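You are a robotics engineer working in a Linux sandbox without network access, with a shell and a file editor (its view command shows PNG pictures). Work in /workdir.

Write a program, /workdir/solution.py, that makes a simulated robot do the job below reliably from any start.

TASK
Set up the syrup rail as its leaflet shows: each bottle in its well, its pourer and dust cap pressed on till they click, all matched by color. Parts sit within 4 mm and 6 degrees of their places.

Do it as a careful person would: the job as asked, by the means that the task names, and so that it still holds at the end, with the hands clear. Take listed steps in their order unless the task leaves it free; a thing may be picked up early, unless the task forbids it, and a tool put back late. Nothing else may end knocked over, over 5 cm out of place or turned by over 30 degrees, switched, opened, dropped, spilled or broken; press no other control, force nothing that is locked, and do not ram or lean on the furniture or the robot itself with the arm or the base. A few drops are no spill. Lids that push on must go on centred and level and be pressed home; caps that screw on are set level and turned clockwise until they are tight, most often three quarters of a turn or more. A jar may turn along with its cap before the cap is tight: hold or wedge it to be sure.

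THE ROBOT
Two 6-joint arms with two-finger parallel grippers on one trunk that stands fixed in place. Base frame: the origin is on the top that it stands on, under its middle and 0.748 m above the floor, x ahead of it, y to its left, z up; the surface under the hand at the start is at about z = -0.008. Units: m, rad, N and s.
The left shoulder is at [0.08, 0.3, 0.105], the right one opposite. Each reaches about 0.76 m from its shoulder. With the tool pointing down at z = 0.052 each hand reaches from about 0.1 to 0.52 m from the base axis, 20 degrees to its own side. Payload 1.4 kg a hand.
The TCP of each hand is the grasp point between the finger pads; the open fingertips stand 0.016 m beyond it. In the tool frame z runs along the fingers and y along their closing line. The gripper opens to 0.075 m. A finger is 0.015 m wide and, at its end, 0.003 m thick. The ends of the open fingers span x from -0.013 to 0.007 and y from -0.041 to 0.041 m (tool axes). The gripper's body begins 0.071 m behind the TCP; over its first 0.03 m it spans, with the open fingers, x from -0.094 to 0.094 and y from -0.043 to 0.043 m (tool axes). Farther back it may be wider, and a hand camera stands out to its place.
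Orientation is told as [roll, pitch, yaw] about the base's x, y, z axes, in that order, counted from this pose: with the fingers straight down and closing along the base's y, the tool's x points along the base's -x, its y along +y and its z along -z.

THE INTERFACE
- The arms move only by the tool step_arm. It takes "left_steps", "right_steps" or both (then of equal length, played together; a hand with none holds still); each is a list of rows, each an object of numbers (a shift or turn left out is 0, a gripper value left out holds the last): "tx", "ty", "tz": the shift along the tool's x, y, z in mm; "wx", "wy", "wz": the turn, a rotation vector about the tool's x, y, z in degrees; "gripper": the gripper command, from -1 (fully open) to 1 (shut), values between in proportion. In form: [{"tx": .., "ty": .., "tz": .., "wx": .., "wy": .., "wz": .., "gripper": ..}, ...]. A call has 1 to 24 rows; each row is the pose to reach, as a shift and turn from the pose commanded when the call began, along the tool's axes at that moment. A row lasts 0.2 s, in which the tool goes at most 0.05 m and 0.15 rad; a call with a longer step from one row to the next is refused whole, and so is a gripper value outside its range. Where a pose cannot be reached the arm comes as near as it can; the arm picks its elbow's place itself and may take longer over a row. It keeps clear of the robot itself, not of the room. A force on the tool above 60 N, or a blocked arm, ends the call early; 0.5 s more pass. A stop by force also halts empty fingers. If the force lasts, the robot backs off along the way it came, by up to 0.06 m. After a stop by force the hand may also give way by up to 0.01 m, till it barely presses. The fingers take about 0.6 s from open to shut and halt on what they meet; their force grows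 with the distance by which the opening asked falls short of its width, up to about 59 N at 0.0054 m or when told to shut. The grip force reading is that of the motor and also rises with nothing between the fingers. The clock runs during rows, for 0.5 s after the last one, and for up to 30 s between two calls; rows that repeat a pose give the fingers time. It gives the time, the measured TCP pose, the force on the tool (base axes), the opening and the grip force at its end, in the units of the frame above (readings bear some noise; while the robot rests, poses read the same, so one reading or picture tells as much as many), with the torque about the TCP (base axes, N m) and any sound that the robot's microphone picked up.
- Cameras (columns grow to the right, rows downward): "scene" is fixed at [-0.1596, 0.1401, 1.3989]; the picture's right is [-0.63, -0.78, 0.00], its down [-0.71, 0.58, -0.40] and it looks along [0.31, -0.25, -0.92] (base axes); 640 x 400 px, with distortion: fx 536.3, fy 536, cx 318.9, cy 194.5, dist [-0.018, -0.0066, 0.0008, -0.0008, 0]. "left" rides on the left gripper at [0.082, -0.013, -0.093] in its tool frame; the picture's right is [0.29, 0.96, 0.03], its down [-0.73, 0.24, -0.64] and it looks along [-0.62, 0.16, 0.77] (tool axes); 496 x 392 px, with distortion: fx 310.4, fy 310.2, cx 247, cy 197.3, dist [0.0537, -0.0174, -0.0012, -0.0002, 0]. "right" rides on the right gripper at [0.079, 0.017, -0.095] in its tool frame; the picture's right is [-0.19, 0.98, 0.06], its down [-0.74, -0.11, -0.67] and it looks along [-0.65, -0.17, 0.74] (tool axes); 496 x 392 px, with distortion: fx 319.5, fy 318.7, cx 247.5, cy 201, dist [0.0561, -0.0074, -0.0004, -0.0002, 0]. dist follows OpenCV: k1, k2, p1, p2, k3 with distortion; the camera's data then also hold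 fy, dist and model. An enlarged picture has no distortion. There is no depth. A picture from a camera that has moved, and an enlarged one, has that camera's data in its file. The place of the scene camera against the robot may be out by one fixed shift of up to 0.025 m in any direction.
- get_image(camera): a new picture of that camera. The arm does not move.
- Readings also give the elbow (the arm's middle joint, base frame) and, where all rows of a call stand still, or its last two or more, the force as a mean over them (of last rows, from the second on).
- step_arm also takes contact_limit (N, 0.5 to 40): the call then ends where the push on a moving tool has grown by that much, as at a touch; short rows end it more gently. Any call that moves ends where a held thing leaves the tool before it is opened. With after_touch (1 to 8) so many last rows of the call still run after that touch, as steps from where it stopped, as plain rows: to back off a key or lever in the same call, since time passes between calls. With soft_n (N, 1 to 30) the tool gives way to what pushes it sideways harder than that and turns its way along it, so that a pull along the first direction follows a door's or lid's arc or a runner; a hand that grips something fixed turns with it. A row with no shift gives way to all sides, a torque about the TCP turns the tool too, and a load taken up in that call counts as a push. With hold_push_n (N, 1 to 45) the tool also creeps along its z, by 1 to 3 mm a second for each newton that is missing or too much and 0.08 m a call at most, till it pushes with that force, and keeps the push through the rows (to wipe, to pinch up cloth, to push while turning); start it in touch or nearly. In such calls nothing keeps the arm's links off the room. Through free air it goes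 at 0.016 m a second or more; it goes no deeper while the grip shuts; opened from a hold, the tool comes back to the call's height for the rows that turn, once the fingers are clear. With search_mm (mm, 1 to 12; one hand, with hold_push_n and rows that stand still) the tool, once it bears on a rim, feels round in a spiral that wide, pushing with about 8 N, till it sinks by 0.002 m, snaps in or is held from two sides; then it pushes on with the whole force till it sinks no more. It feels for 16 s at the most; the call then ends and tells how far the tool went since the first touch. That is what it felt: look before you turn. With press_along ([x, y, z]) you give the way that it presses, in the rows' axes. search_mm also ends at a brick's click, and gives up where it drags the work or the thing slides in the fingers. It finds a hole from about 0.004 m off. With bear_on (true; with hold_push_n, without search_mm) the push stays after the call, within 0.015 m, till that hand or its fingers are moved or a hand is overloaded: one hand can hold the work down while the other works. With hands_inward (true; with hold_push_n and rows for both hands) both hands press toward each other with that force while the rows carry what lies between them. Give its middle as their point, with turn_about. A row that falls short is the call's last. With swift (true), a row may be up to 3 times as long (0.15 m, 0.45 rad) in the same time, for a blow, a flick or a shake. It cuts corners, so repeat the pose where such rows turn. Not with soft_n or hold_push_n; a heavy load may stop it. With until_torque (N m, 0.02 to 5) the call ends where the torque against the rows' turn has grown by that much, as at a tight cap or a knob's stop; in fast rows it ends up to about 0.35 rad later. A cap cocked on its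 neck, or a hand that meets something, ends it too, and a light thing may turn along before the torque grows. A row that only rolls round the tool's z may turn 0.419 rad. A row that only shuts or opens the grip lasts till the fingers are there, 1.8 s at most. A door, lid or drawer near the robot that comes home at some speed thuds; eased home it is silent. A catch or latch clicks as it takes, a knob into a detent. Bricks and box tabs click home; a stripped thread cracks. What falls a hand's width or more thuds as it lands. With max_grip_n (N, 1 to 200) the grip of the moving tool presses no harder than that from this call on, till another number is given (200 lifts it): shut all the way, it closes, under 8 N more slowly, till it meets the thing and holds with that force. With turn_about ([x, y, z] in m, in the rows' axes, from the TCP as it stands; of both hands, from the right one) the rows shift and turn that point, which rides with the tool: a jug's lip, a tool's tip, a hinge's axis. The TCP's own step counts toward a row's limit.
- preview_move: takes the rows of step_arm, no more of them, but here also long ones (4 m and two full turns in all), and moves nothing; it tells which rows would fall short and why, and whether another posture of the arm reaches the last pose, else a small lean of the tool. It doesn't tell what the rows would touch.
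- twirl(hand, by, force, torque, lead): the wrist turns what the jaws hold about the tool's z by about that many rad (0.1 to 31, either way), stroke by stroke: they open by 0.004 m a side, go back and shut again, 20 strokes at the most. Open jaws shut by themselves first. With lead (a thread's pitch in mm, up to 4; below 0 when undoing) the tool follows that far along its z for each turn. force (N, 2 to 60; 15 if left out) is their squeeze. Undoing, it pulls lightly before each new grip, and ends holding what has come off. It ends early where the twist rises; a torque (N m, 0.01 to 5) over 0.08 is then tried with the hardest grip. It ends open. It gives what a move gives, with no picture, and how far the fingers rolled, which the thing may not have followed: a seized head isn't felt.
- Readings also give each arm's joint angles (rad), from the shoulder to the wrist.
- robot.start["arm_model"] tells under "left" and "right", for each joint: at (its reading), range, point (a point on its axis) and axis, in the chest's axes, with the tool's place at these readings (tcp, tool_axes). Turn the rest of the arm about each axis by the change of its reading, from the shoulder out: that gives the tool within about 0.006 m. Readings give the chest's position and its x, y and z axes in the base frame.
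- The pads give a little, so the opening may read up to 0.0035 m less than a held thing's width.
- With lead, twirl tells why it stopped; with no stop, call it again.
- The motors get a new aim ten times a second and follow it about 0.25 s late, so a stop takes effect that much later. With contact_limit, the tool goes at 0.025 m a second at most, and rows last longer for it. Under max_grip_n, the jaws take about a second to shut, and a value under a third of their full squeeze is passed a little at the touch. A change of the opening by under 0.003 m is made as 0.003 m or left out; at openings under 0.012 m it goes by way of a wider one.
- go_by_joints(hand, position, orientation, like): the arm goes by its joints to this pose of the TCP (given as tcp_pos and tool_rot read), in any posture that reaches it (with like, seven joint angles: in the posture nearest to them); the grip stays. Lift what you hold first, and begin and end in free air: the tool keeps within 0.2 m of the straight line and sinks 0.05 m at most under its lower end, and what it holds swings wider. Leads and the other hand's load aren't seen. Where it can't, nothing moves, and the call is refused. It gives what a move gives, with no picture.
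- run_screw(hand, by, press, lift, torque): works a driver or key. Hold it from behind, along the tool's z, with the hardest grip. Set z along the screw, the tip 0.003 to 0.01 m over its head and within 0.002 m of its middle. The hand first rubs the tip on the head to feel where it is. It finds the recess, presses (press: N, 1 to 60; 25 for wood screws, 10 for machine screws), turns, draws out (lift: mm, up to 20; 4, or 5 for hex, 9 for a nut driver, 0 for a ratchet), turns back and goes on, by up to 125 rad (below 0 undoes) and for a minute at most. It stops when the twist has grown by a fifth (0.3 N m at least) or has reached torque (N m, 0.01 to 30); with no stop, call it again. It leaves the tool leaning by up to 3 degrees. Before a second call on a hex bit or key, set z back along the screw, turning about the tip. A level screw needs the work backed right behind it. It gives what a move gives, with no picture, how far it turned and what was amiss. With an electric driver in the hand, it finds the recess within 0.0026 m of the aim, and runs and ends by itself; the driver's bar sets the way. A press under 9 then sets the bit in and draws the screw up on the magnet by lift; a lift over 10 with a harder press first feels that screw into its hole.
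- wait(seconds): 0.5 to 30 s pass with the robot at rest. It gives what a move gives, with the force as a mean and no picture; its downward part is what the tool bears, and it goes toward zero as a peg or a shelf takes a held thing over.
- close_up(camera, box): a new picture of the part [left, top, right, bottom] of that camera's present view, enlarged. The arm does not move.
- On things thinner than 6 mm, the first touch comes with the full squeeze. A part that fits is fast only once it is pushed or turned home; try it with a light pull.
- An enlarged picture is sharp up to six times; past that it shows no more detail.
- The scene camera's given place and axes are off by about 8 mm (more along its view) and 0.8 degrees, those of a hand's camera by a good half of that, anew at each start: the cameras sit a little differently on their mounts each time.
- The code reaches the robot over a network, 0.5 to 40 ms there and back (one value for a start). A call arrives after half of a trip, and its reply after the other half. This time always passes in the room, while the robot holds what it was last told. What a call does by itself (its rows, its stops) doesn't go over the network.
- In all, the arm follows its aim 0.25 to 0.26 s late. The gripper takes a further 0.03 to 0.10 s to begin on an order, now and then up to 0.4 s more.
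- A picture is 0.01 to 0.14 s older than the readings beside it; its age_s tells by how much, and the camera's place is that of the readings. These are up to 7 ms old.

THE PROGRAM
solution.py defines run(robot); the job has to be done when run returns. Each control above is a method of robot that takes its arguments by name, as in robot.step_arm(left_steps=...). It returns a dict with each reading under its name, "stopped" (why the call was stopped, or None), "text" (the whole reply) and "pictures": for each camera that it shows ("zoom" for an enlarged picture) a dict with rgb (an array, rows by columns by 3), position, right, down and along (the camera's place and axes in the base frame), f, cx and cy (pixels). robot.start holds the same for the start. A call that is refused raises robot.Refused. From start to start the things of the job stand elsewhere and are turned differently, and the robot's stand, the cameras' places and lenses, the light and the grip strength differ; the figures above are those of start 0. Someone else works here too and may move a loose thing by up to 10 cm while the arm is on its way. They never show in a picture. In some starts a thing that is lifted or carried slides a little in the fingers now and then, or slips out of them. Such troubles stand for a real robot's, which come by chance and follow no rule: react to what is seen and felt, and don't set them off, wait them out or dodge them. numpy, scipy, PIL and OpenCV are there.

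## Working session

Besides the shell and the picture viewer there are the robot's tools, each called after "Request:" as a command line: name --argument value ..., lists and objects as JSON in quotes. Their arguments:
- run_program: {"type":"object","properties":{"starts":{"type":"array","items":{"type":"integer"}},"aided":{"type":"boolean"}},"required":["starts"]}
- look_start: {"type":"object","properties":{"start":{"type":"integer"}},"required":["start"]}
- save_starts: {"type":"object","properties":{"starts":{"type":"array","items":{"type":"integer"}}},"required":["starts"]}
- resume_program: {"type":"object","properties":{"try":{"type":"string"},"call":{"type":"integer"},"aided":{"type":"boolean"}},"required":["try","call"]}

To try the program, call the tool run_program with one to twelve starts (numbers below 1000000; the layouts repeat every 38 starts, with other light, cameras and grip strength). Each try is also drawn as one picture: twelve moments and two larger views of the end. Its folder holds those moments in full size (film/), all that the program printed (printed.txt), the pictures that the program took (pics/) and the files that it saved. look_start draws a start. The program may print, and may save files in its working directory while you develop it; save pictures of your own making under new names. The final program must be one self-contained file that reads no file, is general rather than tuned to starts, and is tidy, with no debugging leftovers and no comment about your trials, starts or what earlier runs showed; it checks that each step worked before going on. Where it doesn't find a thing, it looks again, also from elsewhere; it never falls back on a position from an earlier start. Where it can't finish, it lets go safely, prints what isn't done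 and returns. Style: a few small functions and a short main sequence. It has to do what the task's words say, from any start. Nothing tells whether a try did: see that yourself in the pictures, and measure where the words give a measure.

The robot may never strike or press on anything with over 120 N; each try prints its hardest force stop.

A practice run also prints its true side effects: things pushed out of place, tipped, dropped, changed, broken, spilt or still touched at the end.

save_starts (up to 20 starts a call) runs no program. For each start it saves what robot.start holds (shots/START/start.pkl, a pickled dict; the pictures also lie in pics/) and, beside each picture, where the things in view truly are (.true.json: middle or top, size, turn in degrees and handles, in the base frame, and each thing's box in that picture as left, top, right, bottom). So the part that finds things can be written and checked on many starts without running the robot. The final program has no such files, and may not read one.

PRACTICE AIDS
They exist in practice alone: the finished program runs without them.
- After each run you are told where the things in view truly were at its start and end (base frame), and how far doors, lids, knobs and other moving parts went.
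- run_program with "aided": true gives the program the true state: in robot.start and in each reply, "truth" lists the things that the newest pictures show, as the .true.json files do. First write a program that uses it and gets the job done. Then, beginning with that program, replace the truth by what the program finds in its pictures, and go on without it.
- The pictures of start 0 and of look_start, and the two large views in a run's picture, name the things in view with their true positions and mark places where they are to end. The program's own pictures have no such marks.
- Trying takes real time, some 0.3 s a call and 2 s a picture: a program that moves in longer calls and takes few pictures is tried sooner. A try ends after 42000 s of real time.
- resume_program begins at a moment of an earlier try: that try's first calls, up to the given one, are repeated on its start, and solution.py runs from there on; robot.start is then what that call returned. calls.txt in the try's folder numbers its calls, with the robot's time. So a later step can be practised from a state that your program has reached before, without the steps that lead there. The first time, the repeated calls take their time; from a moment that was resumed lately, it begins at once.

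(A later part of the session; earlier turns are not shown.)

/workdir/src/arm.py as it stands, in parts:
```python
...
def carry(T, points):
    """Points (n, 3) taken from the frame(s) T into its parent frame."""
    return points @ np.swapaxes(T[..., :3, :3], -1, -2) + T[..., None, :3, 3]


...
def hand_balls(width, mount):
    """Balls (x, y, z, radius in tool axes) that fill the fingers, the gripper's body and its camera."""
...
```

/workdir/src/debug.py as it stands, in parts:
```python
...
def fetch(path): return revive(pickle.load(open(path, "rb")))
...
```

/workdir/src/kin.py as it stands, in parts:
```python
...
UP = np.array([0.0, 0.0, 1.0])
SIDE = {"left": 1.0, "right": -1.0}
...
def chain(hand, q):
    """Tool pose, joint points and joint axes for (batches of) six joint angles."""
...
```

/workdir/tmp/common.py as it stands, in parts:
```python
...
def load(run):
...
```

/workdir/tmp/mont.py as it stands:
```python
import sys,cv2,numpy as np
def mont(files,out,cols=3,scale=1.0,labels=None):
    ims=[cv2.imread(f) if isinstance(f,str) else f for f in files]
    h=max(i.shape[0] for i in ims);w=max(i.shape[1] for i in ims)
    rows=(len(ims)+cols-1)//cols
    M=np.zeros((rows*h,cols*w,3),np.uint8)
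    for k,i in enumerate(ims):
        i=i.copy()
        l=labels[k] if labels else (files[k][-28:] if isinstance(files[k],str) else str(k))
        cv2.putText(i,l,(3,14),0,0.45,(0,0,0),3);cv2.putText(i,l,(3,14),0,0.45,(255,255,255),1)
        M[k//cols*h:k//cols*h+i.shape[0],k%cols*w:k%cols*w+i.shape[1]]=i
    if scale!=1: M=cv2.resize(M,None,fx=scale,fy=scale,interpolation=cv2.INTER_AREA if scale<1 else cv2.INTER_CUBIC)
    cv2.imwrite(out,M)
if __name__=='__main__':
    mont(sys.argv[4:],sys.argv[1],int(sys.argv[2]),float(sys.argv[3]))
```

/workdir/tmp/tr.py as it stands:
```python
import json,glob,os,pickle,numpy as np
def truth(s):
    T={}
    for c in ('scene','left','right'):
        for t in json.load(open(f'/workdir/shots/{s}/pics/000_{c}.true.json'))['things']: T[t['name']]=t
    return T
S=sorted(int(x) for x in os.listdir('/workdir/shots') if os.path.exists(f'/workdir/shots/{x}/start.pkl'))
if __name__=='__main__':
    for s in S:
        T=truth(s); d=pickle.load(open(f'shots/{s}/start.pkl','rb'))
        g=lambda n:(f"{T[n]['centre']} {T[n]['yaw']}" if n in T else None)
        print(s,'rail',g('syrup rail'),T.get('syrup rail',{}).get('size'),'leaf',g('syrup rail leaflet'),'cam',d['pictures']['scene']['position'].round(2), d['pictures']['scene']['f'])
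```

View /workdir/tmp/a.png

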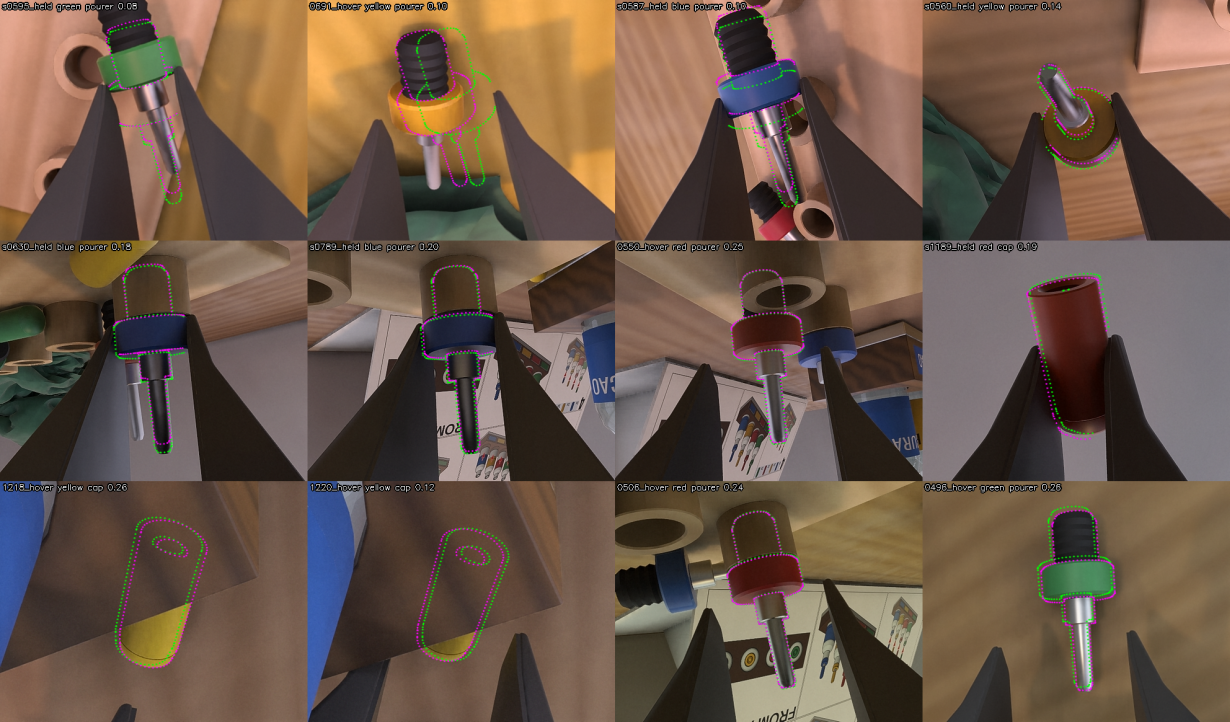

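```bash
cd /workdir && f(){ awk "/\[$2\] MOVE/,/\[$3\]/" runs/022_start$1/printed.txt | grep -v "head pan" | grep -E "^ *[0-9]+ " | cut -c1-170; echo; }; f 19 584 595; f 4 576 587; f 19 249 272; f 19 702 723; f 20 810 830 | head -20; f 19 1067 1200; grep -h "at grip" runs/022*/printed.txt | tr -d '[]' | awk '{print $4,$5,$6}' | python3 -c "
import sys,numpy as np
a=np.loadtxt(sys.stdin); print(np.percentile(a,[0,5,25,50,75,95,100],axis=0).round(1))"
```

```text
  827 [584] MOVE green pourer right cost 10.4 tilt 65 (0.0285, 0.005) lying -> seat
  834 [589] hover green pourer 0.40 moved [ 0.2 -1.7  0.3] 0.7° err [-14.8  -9.4  -0.6]
  836 [591] hover green pourer 0.39 moved [0.7 0.  0. ] 0.4° err [-14.1  -9.4  -0.6]
  838 at grip [-8.284  0.759  6.687]
  839 width 23.4 28.274 50.6
  842 [595] held green pourer 0.08 moved [-0.9  0.8 -2.6] 8.3° err [ -9.3 -17.6  -3.3]

  796 [576] MOVE blue pourer right cost 9.4 tilt 65 (0.0285, 0.005) lying -> seat
  803 [581] hover blue pourer 0.55 moved [-2.3 -0.1 -0.2] 0.2° err [21.9  8.8 -0. ]
  805 [583] hover blue pourer 0.51 moved [-0.1  0.4  1.2] 0.4° err [21.7  9.2  1.2]
  808 at grip [-0.599  0.702  1.513]
  809 width 27.7 29.682 57.0
  812 [587] held blue pourer 0.10 moved [ 3.6 -4.2 -5.3] 0.4° err [25.8  8.4 -6.2]

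  340 [249] MOVE red bottle left cost 2.3 tilt 85 (0.076, 0.017) lying -> [0.083 0.029 0.022]
  350 [254] hover red bottle 0.43 moved [-1.6 -0.8  0.3] 0.2° err [ 1.5 -6.5  6.6]
  353 [256] hover red bottle 0.49 moved [ 1.2  0.8 -0.3] 0.2° err [ 2.7 -5.7  6.3]
  356 at grip [-0.343 -1.227  0.538]
  357 width 46.9 48.47 51.3
  360 [260] held red bottle 0.43 moved [-0.2  1.6 -0.3] 0.6° err [ 2.1 -5.4  6.1]
  360    TEXT stopped in row 6 (left hand): the held thing left the tool; the commanded pose is now the measured one
  363 STOP stopped in row 6 (left hand): the held thing left the tool; the commanded pose is now the measured one [-0.963  0.24   1.547  1.171  1.534  0.529] [[-1.338  0.
  364 TROUBLE the left arm was stopped: stopped in row 6 (left hand): the held thing left the tool; the commanded pose is now the measured one
  375 [272] inspect yellow bottle 0.00 moved [ 3.2 -3.8 -3.2] 66.4° err [-425.5 -233.8  -58.4]

  980 [702] MOVE blue pourer right cost 0.3 tilt 45 (0.0295, 0.009) up -> seat
  988 [707] hover blue pourer 0.39 moved [-1.4 -0.1  1.5] 0.8° err [-13.4  -7.9   2.4]
  992 [709] hover blue pourer 0.37 moved [-0.3  2.  -0. ] 0.2° err [-13.7  -5.9   2.4]
  994 at grip [-1.136  0.581 -0.757]
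  995 width 27.4 28.274 50.5
  998 [713] held blue pourer 0.35 moved [-0.8  2.1 -0.9] 1.2° err [-14.3  -4.5   0.6]
  998    TEXT stopped in row 6 (right hand): the held thing left the tool; the commanded pose is now the measured one
 1001 STOP stopped in row 6 (right hand): the held thing left the tool; the commanded pose is now the measured one [ 0.739  0.41   1.085  1.224  1.428 -0.787] [[ 0.359  0
 1002 TROUBLE the right arm was stopped: stopped in row 6 (right hand): the held thing left the tool; the commanded pose is now the measured one
 1008 [723] inspect green pourer 0.36 moved [-11.4   5.2   1.1] 3.4° err [-14.   -8.7   0.5]

 1121 [810] MOVE green pourer right cost 0.8 tilt 55 (0.0295, 0.009) lying -> seat
 1127 [815] hover green pourer 0.33 moved [-0.2  0.4 -2.3] 0.7° err [-1.1 -0.   0.4]
 1130 [817] hover green pourer 0.36 moved [-0.  -0.1  0.8] 0.5° err [-1.1 -0.1  1.2]
 1132 at grip [ 0.112  0.823 -1.016]
 1134 width 27.9 29.591 59.5
 1137 [821] held green pourer 0.57 moved [-0.5  0.   1.3] 0.6° err [-0.4  0.1  1.8]
 1137    TEXT heard: thud
 1137    TEXT stopped in row 4 (right hand): the held thing left the tool; the commanded pose is now the measured one
 1139 STOP stopped in row 4 (right hand): the held thing left the tool; the commanded pose is now the measured one [-1.766  0.014  2.023  1.227  1.023  0.745] [[-1.858  0
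 1140 TROUBLE the right arm was stopped: stopped in row 4 (right hand): the held thing left the tool; the commanded pose is now the measured one
 1142 END done 5 calls 824 cpu 174.9

 1512 [1067] MOVE green pourer left cost 14.8 tilt 130 (0.0285, 0.005) lying -> [0.082 0.538 0.007]
 1521 [1073] hover green pourer 0.30 moved [2.6 1.1 0.9] 0.6° err [-11.6 -10.    0.6]
 1524 [1075] hover green pourer 0.27 moved [-0.1 -0.2 -0.4] 1.4° err [-11.7 -10.2   0.3]
 1526 at grip [4.818 0.112 1.753]
 1527 width 27.4 28.274 50.8
 1531 [1079] held green pourer 0.39 moved [-0.6  0.6 -0.3] 0.5° err [-14.3 -10.6   0.7]
 1552    TEXT stopped in row 6 (left hand): the held thing left the tool; the commanded pose is now the measured one
 1554 STOP stopped in row 6 (left hand): the held thing left the tool; the commanded pose is now the measured one [-1.321 -0.073  2.246  0.927  2.258  1.384] [[-1.335 -0.
 1555 TROUBLE the left arm was stopped: stopped in row 6 (left hand): the held thing left the tool; the commanded pose is now the measured one
 1558 END done 6 calls 1088 cpu 218.336

[[-8.3 -6.6 -1.8]
 [-2.7 -2.1 -1.2]
 [-0.8 -0.8  0.1]
 [ 0.1 -0.1  1. ]
 [ 0.8  0.8  1.8]
 [ 3.3  1.7  6.5]
 [ 5.  12.4 27. ]]
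```

```bash
cd /workdir && f(){ awk "/\[$2\] MOVE/,/\[$3\]/" runs/022_start$1/printed.txt | grep -v "head pan" | grep -E "^ *[0-9]+ " | cut -c1-150; echo; }; f 4 480 540 | tail -20; f 4 645 718 | tail -22; f 4 718 779 | tail -12
```

```text
  676 [491] held green pourer 0.47 moved [-0.5  0.2  0.6] 0.5° err [26.1 11.4 -1.1]
  688 [498] stack green bottle 0.39 moved [ 4.  -2.8  0.4] 0.0° err [ 7.   6.3 -3.3]
  695 [504] held green pourer 0.43 moved [ 2.4  1.5 -0.6] 0.8° err [ 7.4  7.7 -3.6]
  695 [505] aim green bottle 0.33 moved [ 0.2  1.  -1.2] 0.0° err [ 7.2  7.3 -4.5]
  698 [508] held green pourer 0.37 moved [-0.2  0.3 -0.3] 0.7° err [ 5.7  7.1 -5.3]
  698 [509] aim green bottle 0.46 moved [-1.9 -0.9 -2.1] 0.0° err [ 5.3  6.4 -6.6]
  702   above [0 0] [-0.139  0.556  4.936] true(fwd,left,up) [-0.9  0.5 20.8] tilt 2
  704   down [ -0.326   0.501 -14.716] true(fwd,left,up) [-0.9  0.5  0.8] tilt 2
  706   lowered [0.554 0.142 5.844] true(fwd,left,up) [-1.4 -0.4  0.8] tilt 3
  709   pressed 11 [1.8, 0.0, 9.8] [ 1.257 -0.436  4.064]
  711   after [-0.112  0.33   3.2  ] true(fwd,left,up) [-1.4 -0.4  0.8] tilt 3
  714   pressed 14 [2.6, -1.3, 13.7] [ 3.396 -1.402  7.989]
  716   after [0.321 0.529 3.521] true(fwd,left,up) [-1.4 -0.4  0.8] tilt 3
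  720   pressed 17 [3.1, -1.3, 16.0] [ 3.816 -3.454  6.619]
  721   after [0.237 0.393 4.079] true(fwd,left,up) [-1.4 -0.4  1.8] tilt 3
  721    TEXT heard: snap
  725   pressed 20 [2.8, -1.7, 19.0] [ 5.532 -5.206  7.569]
  726   after [-0.206  0.967  1.678] true(fwd,left,up) [-0.9  0.5 -0.2] tilt 1
  744 [540] inspect red pourer 0.43 moved [-4.  -4.3  1.4] 1.0° err [14.7  6.5 -4.8]

  925 width 27.7 29.682 56.9
  928 [658] held yellow pourer 0.60 moved [0.2 0.4 0.4] 1.0° err [ 8.8 -1.3 -3.9]
  938 [666] stack yellow bottle 0.32 moved [3.3 2.  1.7] 0.0° err [12.   7.3 -3.5]
  944 [672] held yellow pourer 0.46 moved [0.1 0.2 0.1] 0.2° err [11.3  8.4 -2.8]
  944 [673] aim yellow bottle 0.43 moved [ 0.3  3.6 -0.8] 0.0° err [12.3 10.9 -4.2]
  951 [678] held yellow pourer 0.49 moved [-0.   0.2  0.2] 0.1° err [11.2  9.2 -2.7]
  951 [679] aim yellow bottle 0.22 moved [-0.2 -0.6  0. ] 0.0° err [12.1 10.3 -4.2]
  963   above [0 0] [-0.079 -0.431  4.334] true(fwd,left,up) [ 1.7  1.  21.8] tilt 1
  966   down [  0.388   0.657 -16.522] true(fwd,left,up) [0.9 0.5 0.8] tilt 1
  967   lowered [3.384 3.005 4.746] true(fwd,left,up) [2.2 0.1 1.8] tilt 1
  971   pressed 11 [-0.5, -2.8, 12.0] [ 1.004 -2.451 -0.849]
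  972   after [1.232 1.006 2.359] true(fwd,left,up) [0.9 0.5 0.8] tilt 1
  976   pressed 14 [2.0, -0.6, 13.5] [ 3.959 -2.389  2.955]
  978   after [ 0.314 -0.372  1.754] true(fwd,left,up) [0.9 0.5 0.8] tilt 1
  981   pressed 17 [2.2, -0.5, 17.8] [ 4.6   -1.354  2.291]
  983   after [ 0.354 -0.389  1.826] true(fwd,left,up) [0.9 0.5 0.8] tilt 1
  986   pressed 20 [1.6, -0.5, 21.0] [ 5.36  -1.623  3.223]
  988   after [0.147 0.06  1.549] true(fwd,left,up) [0.  0.  0.8] tilt 0
  992   pressed 23 [3.0, -1.7, 23.1] [ 6.832 -2.618  4.374]
  993   after [-0.279  0.288  1.583] true(fwd,left,up) [0.  0.  0.8] tilt 0
 1005 [718] inspect blue pourer 0.40 moved [-8.  -1.5 -2.7] 5.7° err [23.1  8.2  0.5]

 1042 [747] held blue pourer 0.41 moved [-0.   0.1  0. ] 0.2° err [14.8  7.3 -1.7]
 1042 [748] aim blue bottle 0.40 moved [-0.8  0.1  0.7] 0.0° err [13.8  8.1 -2.5]
 1054   above [0 0] [0.437 0.    5.889] true(fwd,left,up) [-0.2  1.  27.8] tilt 1
 1057   down [  0.678   0.519 -15.81 ] true(fwd,left,up) [-1.  -0.2  2.8] tilt 1
 1058   lowered [4.611 0.46  1.874] true(fwd,left,up) [-0.2  1.   0.8] tilt 0
 1062   pressed 11 [-0.1, -3.1, 11.5] [ 0.655 -3.299  2.561]
 1064   after [ 3.277 -0.658 -0.135] true(fwd,left,up) [ 0.2 -1.   0.8] tilt 0
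 1064    TEXT heard: snap
 1067   pressed 14 [0.4, 1.1, 16.0] [ 2.162 -3.605  6.29 ]
 1069   after [ 2.412 -1.403 -1.339] true(fwd,left,up) [-0.2  1.  -1.2] tilt 0
 1081 [779] inspect red pourer 0.00 moved [ 4.1 -7.8  8.8] 89.7° err [19.7  0.1  4.9]
```

```bash
cd /workdir && cat src/exp10.py tmp/k2.py; python3 - <<'E'
import pickle,collections,re
d=pickle.load(open('runs/023_start7/prev.pkl','rb'))
print(len(d))
C=collections.Counter(re.sub(r'[-\d.]+','#',x[-1])[:330] for x in d)
for k,v in C.most_common(12): print(v,repr(k))
E
```

```text
def run(robot):
    room=DEBUG['room']=Room(robot)
    raise_arms(room); out=[]
    room.surveyed=True; room.leaflet=rod(np.array([2,2,2.]),np.array([2,2,3.]),.01)
    for arm in room.arms.values():
        q=RANDOM.uniform([-1.8,-1.0,.6,-1.4,.4,-2],[2.2,1.8,3,1.5,2.7,2],(60000,6)); T,P,_=chain(arm.name,q)
        p=T[:,:3,3]; ok=(p[:,2]>.0)&(p[:,2]<.3)&(T[:,2,2]<0.1)&(p[:,0]>-.02)
        post=np.minimum(np.hypot(p[:,0],p[:,1]),np.hypot(P[:,4,0],P[:,4,1]))<.1
        base=np.linalg.norm((p-P[:,0])[:,:2],axis=1)<.1
        for g in np.r_[q[ok&post][:170],q[ok&base][:110]]:
            path=arm.command+(np.arange(1,25)[:,None]/24)**.5*(g-arm.command)
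            steps=np.linalg.inv(chain(arm.name,arm.command)[0])@chain(arm.name,path)[0]
            numbers=np.c_[steps[:,:3,3]*1000,Rot.from_matrix(steps[:,:3,:3]).as_rotvec(degrees=True)]
            rows=[dict(zip(("tx","ty","tz","wx","wy","wz"),row)) for row in numbers.tolist()]
            try: out.append((arm.name,path,robot.preview_move(**{arm.name+'_steps':rows})['text']))
            except robot.Refused as e: out.append((arm.name,path,'REF '+str(e)))
    keep('prev',out); keep('room0000',room)
    for o in out[:3]: print(o[2][:400])
    open("/workdir/NOTES.md"); raise ValueError
exec(open('/workdir/tmp/k1.py').read().split('post=rod')[0].replace('print(coll','(coll'))
F=[];K=[]
for h,path,t in out:
    m=re.search(r"\(row (\d+): ([^;]*)",t); n=int(m[1])-1 if m else 24
    p,rad,ap=pts(r.arms[h],path)
    K+=list(p[:n])
    if m and 'body' in m[2]: F.append((p[n],path[n],ap[n].min()))
K=np.array(K)
ims=[]
for z0,z1 in((-.02,.05),(.05,.1),(.1,.15),(.15,.2),(.2,.27),(.27,.4)):
    im=np.full((250,500,3),255,np.uint8); uv=lambda p:(int(250-p[1]*560),int(150-p[0]*560))
    for P in K:
        for p,ra in zip(P,rad):
            if z0<p[2]<z1: cv2.circle(im,uv(p),max(1,int(ra*560*.8)),(150,220,150),-1)
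    for y in(-.3,0,.3): cv2.circle(im,uv([.06*(y!=0),y]),28,(0,0,0),1)
    ims.append(im)
mont(ims,'tmp/a.png',3,1)
post=rod(np.zeros(3),np.array([-.1,0,.6]),.05)
for p,q,ap in F:
    g=(post.distance(p)-rad).min()
    if min(g,ap)>.035: print(q,'%.0f %.0f'%(g*1000,ap*1000))
560
146 'every row is in reach'
15 "right hand would fall short: row #, #, #, #, #, #, #, #, #, #, #, #, #, # (row #: the arm would meet the robot's body; short by # m and # rad; no clear posture reaches the last pose from here)"
14 "right hand would fall short: row #, #, # (row #: the arm would meet the robot's body; short by # m and # rad; no clear posture reaches the last pose from here; it does with the tool turned by [#, #, #] rad about the base axes)"
13 "left hand would fall short: row # (row #: the arm would meet the robot's body; short by # m and # rad; no clear posture reaches the last pose from here; it does with the tool turned by [#, #, #] rad about the base axes)"
13 "right hand would fall short: row # (row #: the arm would meet the robot's body; short by # m and # rad; no clear posture reaches the last pose from here; it does with the tool turned by [#, #, #] rad about the base axes)"
12 "left hand would fall short: row #, #, #, #, #, #, #, #, #, #, #, #, #, # (row #: the arm would meet the robot's body; short by # m and # rad; no clear posture reaches the last pose from here)"
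12 "left hand would fall short: row #, #, #, #, #, #, #, #, #, #, #, # (row #: the arm would meet the robot's body; short by # m and # rad; no clear posture reaches the last pose from here)"
12 "right hand would fall short: row #, #, #, #, #, #, #, #, #, #, #, #, #, #, # (row #: the arm would meet the robot's body; short by # m and # rad; no clear posture reaches the last pose from here)"
11 "right hand would fall short: row #, #, #, #, #, #, #, #, #, #, #, #, #, #, #, # (row #: the arm would meet the robot's body; short by # m and # rad; no clear posture reaches the last pose from here)"
10 "left hand would fall short: row #, #, #, # (row #: the arm would meet the robot's body; short by # m and # rad; no clear posture reaches the last pose from here)"
10 "left hand would fall short: row #, #, #, #, #, #, #, #, #, # (row #: the arm would meet the robot's body; short by # m and # rad; no clear posture reaches the last pose from here)"
10 "left hand would fall short: row #, #, #, #, #, #, #, #, #, #, #, #, # (row #: the arm would meet the robot's body; short by # m and # rad; no clear posture reaches the last pose from here)"
```

```bash
cd /workdir && cat > tmp/k3.py <<'E'
exec(open('/workdir/tmp/common.py').read())
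import re
out=fetch('runs/023_start7/prev.pkl'); r=fetch('runs/023_start7/room0000.pkl')
def seg(p,a,b):
    d=b-a; u=np.clip(((p-a)*d).sum(-1,keepdims=True)/(d*d).sum(-1,keepdims=True),0,1); return np.linalg.norm(p-a-u*d,axis=-1)
def feats(h,q):
    T,P,ax=chain(h,q); m=r.arms[h].mount
    G={'tip':carry(T,np.array([[0,y,.012] for y in(-.039,.039)])),'fin':carry(T,np.array([[-.02,y,-.04] for y in(-.045,.045)])),
       'palm':carry(T,np.array([[x,y,-.076] for x in(-.088,0) for y in(-.035,.035)])),'palm+':carry(T,np.array([[.088,y,-.085] for y in(-.035,.035)])),
       'cam':carry(T,m[None,:3,3]),'mot':carry(T,np.array([[-.044,0,z] for z in(-.11,-.14)])),'cen':P[:,4:5],'m5':(P[:,4]+.06*SIDE[h]*ax[:,4])[:,None],'wr':P[:,3:4],'elb':P[:,2:3]}
    F={}
    for g,p in G.items():
        O={'post':seg(p,np.zeros(3),np.array([0,0,.6])),'foot':seg(p,np.zeros(3),np.array([0,0,.01])),'base':seg(p,P[:,:1]-.1*UP,P[:,:1]-.03*UP),'shou':np.linalg.norm(p-P[:,1:2],axis=-1),'upper':seg(p,.7*P[:,1:2]+.3*P[:,2:3],P[:,2:3])}
        for o,d in O.items():
            if g=='elb' and o!='post': continue
            F[g+'-'+o]=d.min(1)
    return F
OK=[];NO=[];Q=[]
for h,path,t in out:
    m=re.search(r"\(row (\d+): ([^;]*)",t); n=int(m[1])-1 if m else 24
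    if t.startswith('REF'): continue
    F=feats(h,path); X=np.array(list(F.values())).T
    OK+=list(X[:n])
    if m and 'body' in m[2]: NO.append(X[n]); Q.append((h,path[n]))
OK=np.array(OK);NO=np.array(NO); names=list(F); lim=OK.min(0)
if __name__=='__main__':
  print(len(OK),len(NO),'explained',(NO<lim).any(1).mean())
  left=np.ones(len(NO),bool)
  for _ in range(14):
    c=((NO<lim)&left[:,None]).sum(0); i=c.argmax(); print(names[i],c[i],(np.sort(OK[:,i])[[0,1,2,5,10]]*1000).round()); left&=~(NO[:,i]<lim[i])
  for x,(h,q) in list(zip(NO[left],[a for a,l in zip(Q,left) if l]))[:40]:
    o=np.argsort(x-lim)[:2]; T,P,_=chain(h,q); print(h[0],q,T[:3,3],P[4],[(names[i],round(x[i]*1000)) for i in o])
E
python3 tmp/k3.py
```

```text
9697 384 explained 0.17708333333333334
tip-base 9 [40. 44. 45. 49. 54.]
fin-foot 7 [83. 84. 85. 95. 99.]
palm-foot 7 [75. 79. 79. 85. 92.]
cam-foot 7 [75. 75. 76. 84. 88.]
cam-shou 6 [55. 56. 56. 58. 59.]
m5-base 5 [216. 220. 220. 223. 225.]
tip-shou 3 [59. 61. 61. 65. 67.]
fin-base 3 [72. 75. 76. 79. 84.]
m5-foot 3 [114. 115. 116. 128. 132.]
wr-foot 3 [131. 140. 143. 149. 160.]
palm-shou 2 [56. 60. 60. 64. 68.]
mot-foot 2 [ 99. 113. 113. 125. 133.]
tip-foot 1 [56. 64. 65. 70. 77.]
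fin-shou 1 [60. 65. 67. 69. 73.]
l [ 1.82 -0.02  1.92  0.38  2.28 -1.29] [ 0.1  -0.11  0.22] [-0.02 -0.01  0.3 ] [('cen-post', 22), ('mot-post', 31)]
l [ 1.39  0.1   2.11  0.61  1.39 -1.28] [ 0.13 -0.04  0.03] [0.11 0.   0.2 ] [('fin-foot', 115), ('palm-foot', 120)]
l [ 1.28 -0.22  2.55 -0.23  0.72  0.06] [ 0.03 -0.04  0.11] [0.13 0.07 0.2 ] [('fin-post', 19), ('tip-post', 33)]
l [1.84 0.19 1.61 1.1  2.28 0.48] [ 0.06 -0.05  0.15] [-0.03 -0.03  0.3 ] [('wr-post', 28), ('mot-post', 39)]
l [ 1.47 -0.3   2.07  0.8   1.77  1.52] [ 0.08 -0.02  0.16] [0.08 0.07 0.31] [('cam-post', 25), ('palm+-post', 34)]
l [ 1.88 -0.52  2.46 -0.29  1.96 -0.48] [ 0.03 -0.06  0.25] [-0.   0.1  0.3] [('palm-post', 12), ('fin-post', 35)]
l [ 1.42 -0.38  2.8  -0.35  1.3  -0.79] [ 0.09 -0.03  0.06] [0.09 0.11 0.17] [('fin-foot', 84), ('tip-foot', 72)]
l [ 1.53 -0.81  2.16  0.94  1.58 -1.61] [0.12 0.06 0.24] [0.06 0.19 0.35] [('cen-upper', 241), ('palm-post', 100)]
l [1.84 0.4  1.71 0.8  2.21 1.02] [ 0.02 -0.1   0.04] [-0.04 -0.07  0.2 ] [('palm+-foot', 70), ('cam-foot', 104)]
l [1.61 0.28 2.14 1.46 2.52 0.85] [0.17 0.15 0.09] [0.05 0.05 0.16] [('m5-foot', 120), ('cam-shou', 89)]
l [ 1.53 -0.42  2.74 -0.45  1.49  0.2 ] [ 0.05 -0.05  0.11] [0.07 0.1  0.2 ] [('cam-foot', 88), ('fin-post', 23)]
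l [ 1.84  0.43  1.43  1.37  2.09 -0.81] [ 0.08 -0.05  0.13] [-0.04 -0.06  0.26] [('fin-post', 31), ('palm-post', 31)]
l [ 1.61  0.31  2.63 -1.16  2.55  0.65] [ 0.17 -0.09  0.06] [0.05 0.02 0.11] [('cam-foot', 91), ('cen-foot', 115)]
l [ 1.7   0.07  2.13  0.68  2.19 -0.09] [0.12 0.01 0.06] [0.02 0.01 0.2 ] [('fin-foot', 86), ('cen-post', 25)]
l [ 2.   -0.21  1.77  0.97  2.6  -0.19] [0.08 0.   0.28] [-0.04  0.07  0.37] [('fin-post', 23), ('palm-post', 22)]
l [ 1.48  0.05  1.68  0.99  1.42 -1.38] [ 0.11 -0.07  0.16] [ 0.09 -0.01  0.32] [('palm-post', 38), ('fin-post', 87)]
l [ 1.75  0.46  1.78  1.41  2.55 -0.66] [0.16 0.01 0.13] [ 0.   -0.03  0.17] [('palm-foot', 89), ('cen-post', 26)]
l [ 1.67  0.2   2.49 -0.77  2.31  0.82] [ 0.11 -0.13  0.07] [ 0.03 -0.    0.14] [('cam-foot', 88), ('palm+-foot', 69)]
l [ 1.64  0.08  2.64 -1.09  2.48  0.39] [ 0.15 -0.09  0.12] [0.04 0.03 0.16] [('cam-foot', 85), ('palm+-foot', 96)]
l [ 0.72 -0.52  2.73  0.21  0.86 -0.02] [0.15 0.07 0.06] [0.19 0.19 0.18] [('cen-base', 200), ('cam-base', 116)]
l [ 1.33 -0.43  1.93  1.06  1.03 -1.44] [0.08 0.02 0.22] [0.11 0.11 0.36] [('palm-post', 55), ('tip-post', 78)]
l [ 1.7   0.13  2.38 -0.21  2.5  -1.73] [ 0.17 -0.07  0.12] [ 0.02 -0.    0.15] [('cen-post', 21), ('palm-foot', 97)]
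l [ 1.32 -0.6   2.86  0.15  1.13 -1.48] [0.09 0.04 0.03] [0.1  0.16 0.16] [('cen-base', 168), ('m5-base', 227)]
l [1.7  0.15 2.19 1.27 2.33 0.56] [0.14 0.14 0.07] [0.03 0.06 0.17] [('m5-post', 24), ('m5-foot', 136)]
l [ 1.42  0.11  1.78  1.13  1.21 -1.26] [ 0.09 -0.01  0.1 ] [ 0.11 -0.01  0.27] [('palm-post', 25), ('tip-foot', 108)]
l [ 1.16 -0.2   2.    1.34  0.9  -1.49] [0.08 0.07 0.14] [0.15 0.1  0.29] [('fin-upper', 181), ('tip-upper', 200)]
l [ 1.72 -0.23  2.17  0.46  1.82 -1.36] [ 0.09 -0.06  0.16] [0.02 0.04 0.28] [('palm-post', 12), ('m5-post', 15)]
l [ 1.74  0.09  2.7  -1.3   1.8  -1.17] [ 0.07 -0.12  0.16] [0.02 0.05 0.16] [('mot-post', 21), ('palm-post', 41)]
l [ 1.27 -0.34  2.74 -0.08  1.76  1.42] [ 0.14 -0.01  0.04] [0.12 0.11 0.16] [('palm+-foot', 68), ('cam-foot', 91)]
l [ 1.65 -0.13  2.09  0.69  1.74  1.81] [ 0.02 -0.06  0.12] [0.04 0.03 0.26] [('palm-post', 10), ('fin-post', 26)]
l [ 1.58 -0.06  2.33  0.2   1.76 -0.26] [ 0.1  -0.05  0.05] [0.06 0.02 0.2 ] [('fin-foot', 86), ('palm-foot', 100)]
l [1.84 0.73 1.26 1.34 2.21 1.35] [ 0.02 -0.1   0.03] [-0.05 -0.12  0.18] [('elb-post', 111), ('fin-foot', 105)]
l [ 0.95 -0.2   2.82  0.19  0.7   1.05] [0.03 0.07 0.03] [0.16 0.17 0.11] [('tip-foot', 62), ('cen-base', 168)]
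l [1.68 0.16 2.27 1.29 2.62 0.38] [0.18 0.15 0.1 ] [0.04 0.07 0.16] [('m5-foot', 123), ('cam-shou', 82)]
l [1.55 0.22 1.8  1.11 1.78 0.7 ] [0.07 0.01 0.07] [ 0.07 -0.03  0.24] [('tip-foot', 62), ('fin-foot', 108)]
l [ 1.66  0.42  2.31 -1.07  2.29  1.49] [ 0.09 -0.21  0.12] [ 0.03 -0.05  0.14] [('wr-foot', 140), ('wr-post', 40)]
l [ 1.67  0.22  2.13  1.26  2.16 -0.81] [0.16 0.11 0.07] [0.03 0.04 0.17] [('m5-foot', 133), ('palm-foot', 101)]
l [ 1.7   0.07  2.43 -0.11  2.45 -0.04] [ 0.15 -0.04  0.05] [0.02 0.02 0.15] [('palm-foot', 87), ('fin-foot', 107)]
l [ 1.46 -0.81  2.98 -0.37  1.03 -1.07] [0.04 0.01 0.13] [0.07 0.16 0.18] [('wr-upper', 110), ('wr-base', 140)]
l [1.43 0.09 2.24 1.26 1.74 0.77] [0.08 0.17 0.04] [0.09 0.07 0.18] [('fin-upper', 149), ('tip-upper', 162)]
```

```bash
cd /workdir && cat > tmp/k4.py <<'E'
exec(open('/workdir/tmp/common.py').read())
import re
from scipy.spatial import cKDTree
out=fetch('runs/023_start7/prev.pkl'); r=fetch('runs/023_start7/room0000.pkl')
def pts(h,q):
    T,P,ax=chain(h,q); b=hand_balls(.075,r.arms[h].mount); b=b[b[:,3]>.003]
    b=np.r_[b,[[0,y,.012,.004] for y in(-.039,.039)]]
    al=lambda a,c,u:P[:,a,None]+np.array(u)[:,None]*(P[:,c,None]-P[:,a,None])
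    return np.concatenate([carry(T,b[:,:3]),al(2,3,[0,.25,.5,.75,1]),(P[:,4]+.06*SIDE[h]*ax[:,4])[:,None]],1),np.r_[b[:,3],.04,.03,.03,.03,.035,.035]
K=[];F=[];Q=[]
for h,path,t in out:
    m=re.search(r"\(row (\d+): ([^;]*)",t); n=int(m[1])-1 if m else 24
    if t.startswith('REF'): continue
    p,rad=pts(h,path); p[...,1]=np.abs(p[...,1]); K+=list(p[max(0,n-6):n])
    if m and 'body' in m[2]: F.append(p[n]); Q.append((h,path[n]))
K=np.array(K);F=np.array(F)
V=np.stack(np.meshgrid(np.arange(-.16,.14,.01),np.arange(0,.4,.01),np.arange(-.01,.5,.01),indexing='ij'),-1).reshape(-1,3)
free=np.min([cKDTree(K[:,i]).query(V)[0]-rad[i] for i in range(len(rad))],0)
V=V[(free>0.005)&(free<.07)]; free=free[(free>0.005)&(free<.07)]
D=np.array([(np.linalg.norm(V[:,None]-f,axis=-1)-rad).min(1)<free for f in F])
left=np.ones(len(F),bool); print(len(F))
for _ in range(16):
    c=D[left].sum(0); i=c.argmax(); print(V[i],round(free[i]*1000),c[i]); left&=~D[:,i]
print(left.sum())
for (h,q) in [a for a,l in zip(Q,left) if l][::4]:
    T,P,_=chain(h,q); print(h[0],q,T[:3,3],P[4],(T@r.arms[h].mount)[:3,3])
E
time python3 tmp/k4.py
```

```text
384
[-0.01  0.    0.13] 13 34
[0.07 0.3  0.08] 51 23
[0.08 0.39 0.04] 17 17
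[0.09 0.23 0.04] 15 17
[0.01 0.   0.07] 17 14
[0.07 0.31 0.12] 35 13
[0.02 0.02 0.01] 28 11
[0.08 0.36 0.04] 24 10
[0.1  0.33 0.12] 14 10
[0.11 0.29 0.09] 17 9
[-0.08  0.    0.3 ] 20 8
[-0.04  0.14  0.12] 19 8
[-0.03  0.    0.19] 8 8
[ 0.01  0.24 -0.01] 65 6
[-0.06  0.    0.24] 15 5
[-0.03  0.    0.14] 24 5
186
l [ 1.39  0.1   2.11  0.61  1.39 -1.28] [ 0.13 -0.04  0.03] [0.11 0.   0.2 ] [0.22 0.04 0.1 ]
l [ 1.61  0.31  2.63 -1.16  2.55  0.65] [ 0.17 -0.09  0.06] [0.05 0.02 0.11] [ 0.05 -0.07 -0.  ]
l [ 1.61  0.55  2.28 -1.21  2.61 -0.9 ] [ 0.2  -0.12  0.08] [ 0.04 -0.06  0.11] [ 0.16 -0.02  0.02]
l [ 1.16 -0.2   2.    1.34  0.9  -1.49] [0.08 0.07 0.14] [0.15 0.1  0.29] [0.19 0.14 0.16]
l [1.55 0.22 1.8  1.11 1.78 0.7 ] [0.07 0.01 0.07] [ 0.07 -0.03  0.24] [-0.01  0.06  0.15]
l [ 1.91 -0.25  1.84  1.17  2.02  0.57] [0.02 0.04 0.19] [-0.02  0.09  0.35] [-0.04  0.15  0.22]
l [ 1.67  0.36  2.17 -0.85  2.06 -1.04] [ 0.12 -0.21  0.15] [ 0.02 -0.07  0.18] [ 0.15 -0.09  0.1 ]
l [ 1.8  -0.49  2.39 -0.3   2.52  0.89] [ 0.09 -0.06  0.28] [0.01 0.08 0.31] [-0.02 -0.04  0.24]
l [ 1.73 -0.08  2.7  -0.49  2.42 -1.53] [ 0.16 -0.02  0.1 ] [0.02 0.07 0.15] [0.17 0.1  0.16]
l [ 1.83 -0.29  2.62  0.2   2.44  0.32] [0.11 0.04 0.05] [0.01 0.1  0.17] [0.04 0.14 0.03]
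l [ 1.28 -0.67  2.69  0.54  1.14  1.48] [0.02 0.07 0.08] [0.1  0.16 0.2 ] [-0.04  0.11  0.19]
l [-0.34 -0.26  2.46  1.14  1.8   0.33] [0.14 0.36 0.04] [0.22 0.36 0.19] [0.11 0.28 0.14]
l [ 0.81 -0.63  2.31  1.24  1.23 -0.35] [0.12 0.18 0.11] [0.15 0.21 0.28] [0.08 0.29 0.17]
l [-1.26 -0.68  2.36  1.34  1.55  0.08] [0.09 0.38 0.1 ] [0.09 0.41 0.27] [0.08 0.29 0.18]
l [-1.18 -0.65  2.51  1.13  1.95  0.75] [0.07 0.42 0.06] [0.11 0.41 0.23] [0.14 0.33 0.11]
l [-0.7   0.13  2.34  1.25  1.89  0.3 ] [0.1  0.39 0.04] [0.22 0.44 0.15] [0.13 0.32 0.15]
l [-1.3  -0.29  2.34  1.19  1.43 -0.35] [0.1  0.42 0.06] [0.11 0.48 0.23] [0.05 0.35 0.16]
l [ 1.28 -0.87  2.52  1.22  1.64  0.36] [0.08 0.21 0.07] [0.09 0.22 0.24] [0.01 0.29 0.14]
l [ 0.5   0.21  2.31  1.23  1.29 -0.21] [0.13 0.22 0.03] [0.26 0.19 0.14] [0.12 0.26 0.15]
l [ 0.57 -0.47  2.35  1.11  1.22 -0.5 ] [0.17 0.19 0.08] [0.2  0.21 0.25] [0.12 0.29 0.15]
l [1.43 0.09 2.24 1.26 1.74 0.77] [0.08 0.17 0.04] [0.09 0.07 0.18] [-0.01  0.17  0.13]
l [-0.75 -0.5   2.41  1.33  1.2  -1.18] [0.15 0.35 0.07] [0.16 0.39 0.24] [0.05 0.4  0.14]
l [-0.05 -0.66  2.43  1.29  1.25 -1.38] [0.18 0.29 0.08] [0.18 0.31 0.25] [0.14 0.4  0.14]
r [ 1.22 -0.35  2.77 -0.82  0.58  0.97] [0.   0.01 0.18] [ 0.13 -0.1   0.21] [-0.   -0.11  0.15]
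r [ 1.84 -0.47  2.23  0.47  2.11 -1.63] [0.1  0.03 0.24] [ 0.   -0.1   0.31] [ 0.14 -0.07  0.3 ]
r [ 1.66 -0.23  2.04  1.21  1.64 -1.13] [ 0.09 -0.07  0.13] [ 0.04 -0.08  0.29] [ 0.15 -0.13  0.22]
r [ 1.08 -0.14  2.49  0.4   0.8   0.43] [ 0.05 -0.04  0.05] [ 0.17 -0.1   0.17] [ 0.04 -0.14  0.12]
r [ 1.14 -0.35  2.25  0.82  0.49 -1.37] [ 0.05 -0.02  0.15] [ 0.15 -0.11  0.26] [ 0.15 -0.09  0.12]
r [ 1.72 -0.21  2.2   0.95  1.71 -1.09] [ 0.09 -0.05  0.09] [ 0.03 -0.07  0.25] [ 0.14 -0.12  0.18]
r [ 1.59 -0.14  1.98  0.54  1.39 -1.31] [0.07 0.1  0.17] [ 0.05 -0.01  0.3 ] [0.16 0.02 0.21]
r [ 1.53  0.34  1.9   0.95  1.9  -0.75] [ 0.15 -0.01  0.03] [0.08 0.03 0.17] [ 0.16 -0.08  0.14]
r [ 1.7   0.19  2.29 -0.79  2.63  1.22] [0.13 0.17 0.17] [0.02 0.04 0.2 ] [0.   0.18 0.16]
r [-1.42 -0.08  2.31  1.32  1.15 -0.5 ] [ 0.12 -0.39  0.07] [ 0.09 -0.5   0.2 ] [ 0.06 -0.36  0.17]
r [ 1.39 -0.68  2.54  1.03  1.52  0.53] [ 0.05 -0.17  0.06] [ 0.08 -0.18  0.23] [-0.01 -0.24  0.14]
r [-0.68  0.01  2.33  1.12  1.64 -0.01] [ 0.15 -0.39  0.03] [ 0.23 -0.44  0.17] [ 0.13 -0.34  0.14]
r [-0.98 -0.67  2.5   1.2   1.43  0.21] [ 0.14 -0.36  0.07] [ 0.12 -0.4   0.23] [ 0.11 -0.28  0.16]
r [-1.22  0.5   2.37  1.    1.2  -0.15] [ 0.14 -0.36 -0.03] [ 0.14 -0.51  0.06] [ 0.11 -0.37  0.1 ]
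r [-0.93 -0.52  2.41  1.27  1.71 -0.68] [ 0.08 -0.41  0.08] [ 0.14 -0.41  0.24] [ 0.02 -0.37  0.18]
r [ 0.46 -0.7   2.38  0.99  1.34 -0.21] [ 0.2  -0.2   0.11] [ 0.18 -0.24  0.27] [ 0.11 -0.27  0.15]
r [-0.13  0.24  2.47  1.16  1.36  0.09] [ 0.12 -0.27  0.02] [ 0.25 -0.32  0.11] [ 0.12 -0.27  0.14]
r [ 0.54 -0.77  2.57  1.1   1.79  0.51] [ 0.16 -0.26  0.05] [ 0.15 -0.25  0.22] [ 0.05 -0.24  0.12]
r [-0.92 -0.66  2.46  1.24  1.53  0.28] [ 0.13 -0.36  0.07] [ 0.13 -0.39  0.24] [ 0.11 -0.28  0.16]
r [ 1.12  0.18  2.24  1.26  1.58 -0.06] [ 0.11 -0.2   0.04] [ 0.16 -0.09  0.16] [ 0.09 -0.21  0.16]
r [-0.49 -0.04  2.34  1.24  1.51 -0.33] [ 0.15 -0.35  0.04] [ 0.24 -0.39  0.18] [ 0.11 -0.35  0.16]
r [ 1.48 -0.46  2.3   1.34  2.01  0.19] [ 0.13 -0.2   0.11] [ 0.07 -0.15  0.26] [ 0.06 -0.27  0.18]
r [ 1.52 -0.51  2.42  1.19  1.64  0.44] [ 0.06 -0.19  0.07] [ 0.07 -0.15  0.24] [-0.   -0.25  0.16]
r [0.73 0.13 2.3  1.26 1.48 1.21] [ 0.12 -0.18  0.03] [ 0.23 -0.15  0.16] [ 0.1  -0.09  0.12]
real	0m20.912s
user	0m19.091s
sys	0m1.723s
```

```bash
cd /workdir && python3 - <<'E'
import pickle,collections,re
d=pickle.load(open('runs/023_start7/prev.pkl','rb'))
C=collections.Counter(re.sub(r'[-\d.]+','#',x[-1]).split('(row')[-1][:330] for x in d)
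for k,v in C.most_common(22): print(v,repr(k))
E
grep -h -A1 "out of reach" runs/022*/printed.txt | cut -c1-260 | head -12; time python3 tmp/p1.py
```

```text
276 " #: the arm would meet the robot's body; short by # m and # rad; no clear posture reaches the last pose from here)"
146 'every row is in reach'
99 " #: the arm would meet the robot's body; short by # m and # rad; no clear posture reaches the last pose from here; it does with the tool turned by [#, #, #] rad about the base axes)"
9 " #: the arm would meet the robot's body; short by # m and # rad; another posture of the arm reaches the last pose)"
9 ' #: joint # at its end (# is at the shoulder); short by # m and # rad; another posture of the arm reaches the last pose)'
8 ' #: joint # at its end (# is at the shoulder); short by # m and # rad; no clear posture reaches the last pose from here; it does with the tool turned by [#, #, #] rad about the base axes)'
7 ' #: joint # at its end (# is at the shoulder); short by # m and # rad; no clear posture reaches the last pose from here)'
3 ' #: the arm would meet the other arm; short by # m and # rad; another posture of the arm reaches the last pose)'
2 ' #: the arm would meet the other arm; short by # m and # rad; no clear posture reaches the last pose from here; it does with the tool turned by [#, #, #] rad about the base axes)'
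1 ' #: the arm would meet the other arm; short by # m and # rad; no clear posture reaches the last pose from here)'
 1220    TEXT left hand out of reach, approached as far as the arm can: row 1 (row 1: the arm would meet the robot's body; short by 0.011 m and 0.052 rad)
 1221 at grip [ 0.763 -0.19  23.06 ]
--
 1223    TEXT left hand out of reach, approached as far as the arm can: row 9 (row 9: joint 4 at its end (1 is at the shoulder); short by 0.007 m and 0.0 rad)
 1225 TROUBLE the fingers missed the red pourer
--
  355    TEXT left hand out of reach, approached as far as the arm can: row 3 (row 3: the arm would meet the robot's body; short by 0.003 m and 0.0 rad)
  355    TEXT head pan, tilt: [-0.044, 0.88]
--
 1095    TEXT right hand out of reach, approached as far as the arm can: row 1 (row 1: the arm can't take that pose from this posture; short by 0.0 m and 0.07 rad)
 1100 TROUBLE the blue pourer does not sit well in the fingers
--
0 l0/35 r0/35 r0/35 r0/50 | r7/70 (0) r2>l0/55 r4/65 | r3/70 r3/60 (0) r5/65 | 11s
1 l0/35 r0/40 (0) r1/20 | r3>l1/65 r5/55 r4>l1/65 r2>r1/60 | r4/60 r6/50 r5>r2/55 r3/65 | 18s
2 l0/45 l1/20 l1/15 l1/20 | r4/90 r0/45 r2/90 r0/45 | r4/65 r6/90 r4/90 r5>r2/55 | 12s
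3 l0/35 l3/80 r0/35 r0/60 | r0/45 r2>r1/55 r4/80 r8/70 | r3/75 r7>r2/70 r5>r2/60 r3/75 | 18s
4 r0/55 l1/25 r0/55 r0/55 | r2>r1/60 r14/80 r2/75 r10/65 | r3/60 r2/70 r4>r2/65 r2/65 | 14s
5 l0/35 l1/15 l1/50 l3/65 | r1/65 r2/95 r1/55 r1/75 | l0/45 r5>r2/55 r7>r2/60 r2/55 | 15s
6 r0/55 l1/65 r0/55 l0/55 | r3/85 r3/85 r4/65 r2>r1/60 | r4/55 (0) r4/90 r4/60 | 10s
7 l0/50 l0/50 l1/55 linf/-120 | r0/45 r0/55 r0/50 r0/45 | r6/60 r8/75 r5>l2/70 r0/45 | 13s
8 (0) l1/25 r0/50 r0/50 | r0/45 r2/65 linf/-120 r2>r1/55 | r5>r2/60 r3/55 r5>r2/60 r5/70 | 15s
9 l0/50 l1/50 l0/50 l4>l1/65 | r10>l0/55 r2>l1/70 r11>l0/55 r2/65 | r4>l2/70 r4/65 r8/65 r2/65 | 21s
10 l0/35 l6>r1/70 r0/35 l3/70 | r1/65 r1/65 r0/45 r2/70 | r4>r2/70 r4>r2/60 r2/65 r3/55 | 19s
11 l0/50 r0/50 (0) r0/50 | r17>l0/55 r19>r2/65 r4>r1/60 r2/75 | r9/60 r5>l2/60 r10>r2/60 r3/55 | 20s
12 l0/50 r0/50 r1/55 l4/80 | r2/75 r0/45 r6>l1/65 r3>r2/65 | r9>l4/80 r4/60 r8>r3/70 r0/45 | 19s
13 l0/35 l1/55 l0/35 l0/35 | r2/90 r2>r1/60 (0) r8/85 | r4/95 r8/90 r6/60 r5/80 | 10s
14 l0/35 l0/35 l1/70 l0/35 | r14>r1/60 r2/60 r0/45 r6/70 | r8>r2/60 r2/55 r6/60 r7>l2/80 | 16s
15 r4/80 l1/55 r0/40 l1/50 | r4>r1/80 r3>r1/60 r2/70 r0/40 | r7>r3/85 r3/75 l17/55 r4/70 | 20s
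16 l1/-35 l9/-75 r0/45 l3/60 | r0/45 r6/60 r18>r1/55 r9>r1/60 | r3/75 r5>l2/70 r3/65 r6>r2/55 | 24s
17 l2/-45 r2/65 r0/35 linf/-120 | r1/75 r2/75 r2>l0/55 r1/50 | r4/85 r6>r2/65 r4/50 r6>r3/60 | 16s
19 l1/15 l1/-45 l1/15 l1/15 | l16>r1/75 r17/90 r2/40 l0/45 | r2/60 r5/80 r3/75 r3/75 | 11s
20 r0/55 l0/55 r3/-65 l0/55 | r12>r1/60 r1/35 r15/45 r14/90 | r3/65 r3/50 r6>r2/55 r3/75 | 13s
21 l0/35 r1/65 l0/35 l0/35 | r1/75 r2/65 r2/60 r0/45 | r3/70 r4/50 r6/80 r4/75 | 10s
22 l0/50 l1/20 r0/50 l3/60 | r2/85 r3/85 r2/90 r0/45 | r1/70 r2/75 r0/50 r1/80 | 8s
23 l2>r1/75 l3/65 l1/20 l1/20 | r17/100 r3/100 linf/-120 r0/45 | r2/65 r2/65 r5/100 r4>l2/70 | 16s
24 l0/30 r0/30 r0/30 r1/65 | r0/45 r3>r0/55 r4/75 r6/95 | r9>r2/55 r4/80 r2/55 r4/75 | 14s
25 l0/50 l1/15 l1/15 (0) | r9/85 r3>l1/65 r0/45 r0/45 | r4>r2/55 r2/75 r2/85 r2/70 | 14s
27 r0/35 l0/35 l0/35 l0/55 | r5/80 r3/70 r4/85 r1/65 | r3/65 r3/50 r6>l2/55 r2/60 | 13s
28 l0/35 r0/45 r1/45 l1/55 | r3>l1/75 r2>l1/70 r4>l2/85 r3/75 | r6>l2/65 r4/70 r2/60 r5>r2/60 | 24s
29 l0/55 r0/55 l1/20 l3>l2/-60 | r5/95 r1/40 r6/80 r18/85 | r3/70 r3/65 r4>l2/75 r3/70 | 18s
30 l0/55 r1/65 l3/65 r0/55 | r18>r1/70 linf/-120 r4/85 r5/85 | (0) r8>r2/75 r3/70 r3/55 | 13s
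31 l0/35 l4/-50 l3>l1/50 (0) | r3>r1/65 r3/85 r14>l2/80 r3>l1/65 | r6/70 r0/45 r9/65 (0) | 22s
33 l0/35 (0) r1/65 r0/55 | r2/75 r4/60 r2>r0/55 r7/75 | r3/65 r0/45 r1/65 r3/80 | 12s
34 r0/55 r0/55 r0/55 l3/90 | r4/80 r11/85 r0/55 r3>l2/90 | r2/65 r5/90 r2/65 r4/75 | 10s
35 r1/55 r0/55 r0/55 r0/55 | linf/-120 r2/75 r5>l1/60 r8>r0/55 | r3/75 r3/65 r4/80 r0/45 | 13s
36 l0/50 r0/50 r0/50 r2/-40 | r0/45 r4>r2/80 r11>l3/95 r3>r1/60 | r3/65 r3/70 (0) r2/60 | 17s
37 l0/35 l4/80 r0/35 r7>r4/65 | r3>r0/55 r3/70 r1/55 r4/70 | r5/75 r6>r3/60 r3/60 r4/65 | 18s
real	9m2.286s
user	8m58.852s
sys	0m1.242s
```

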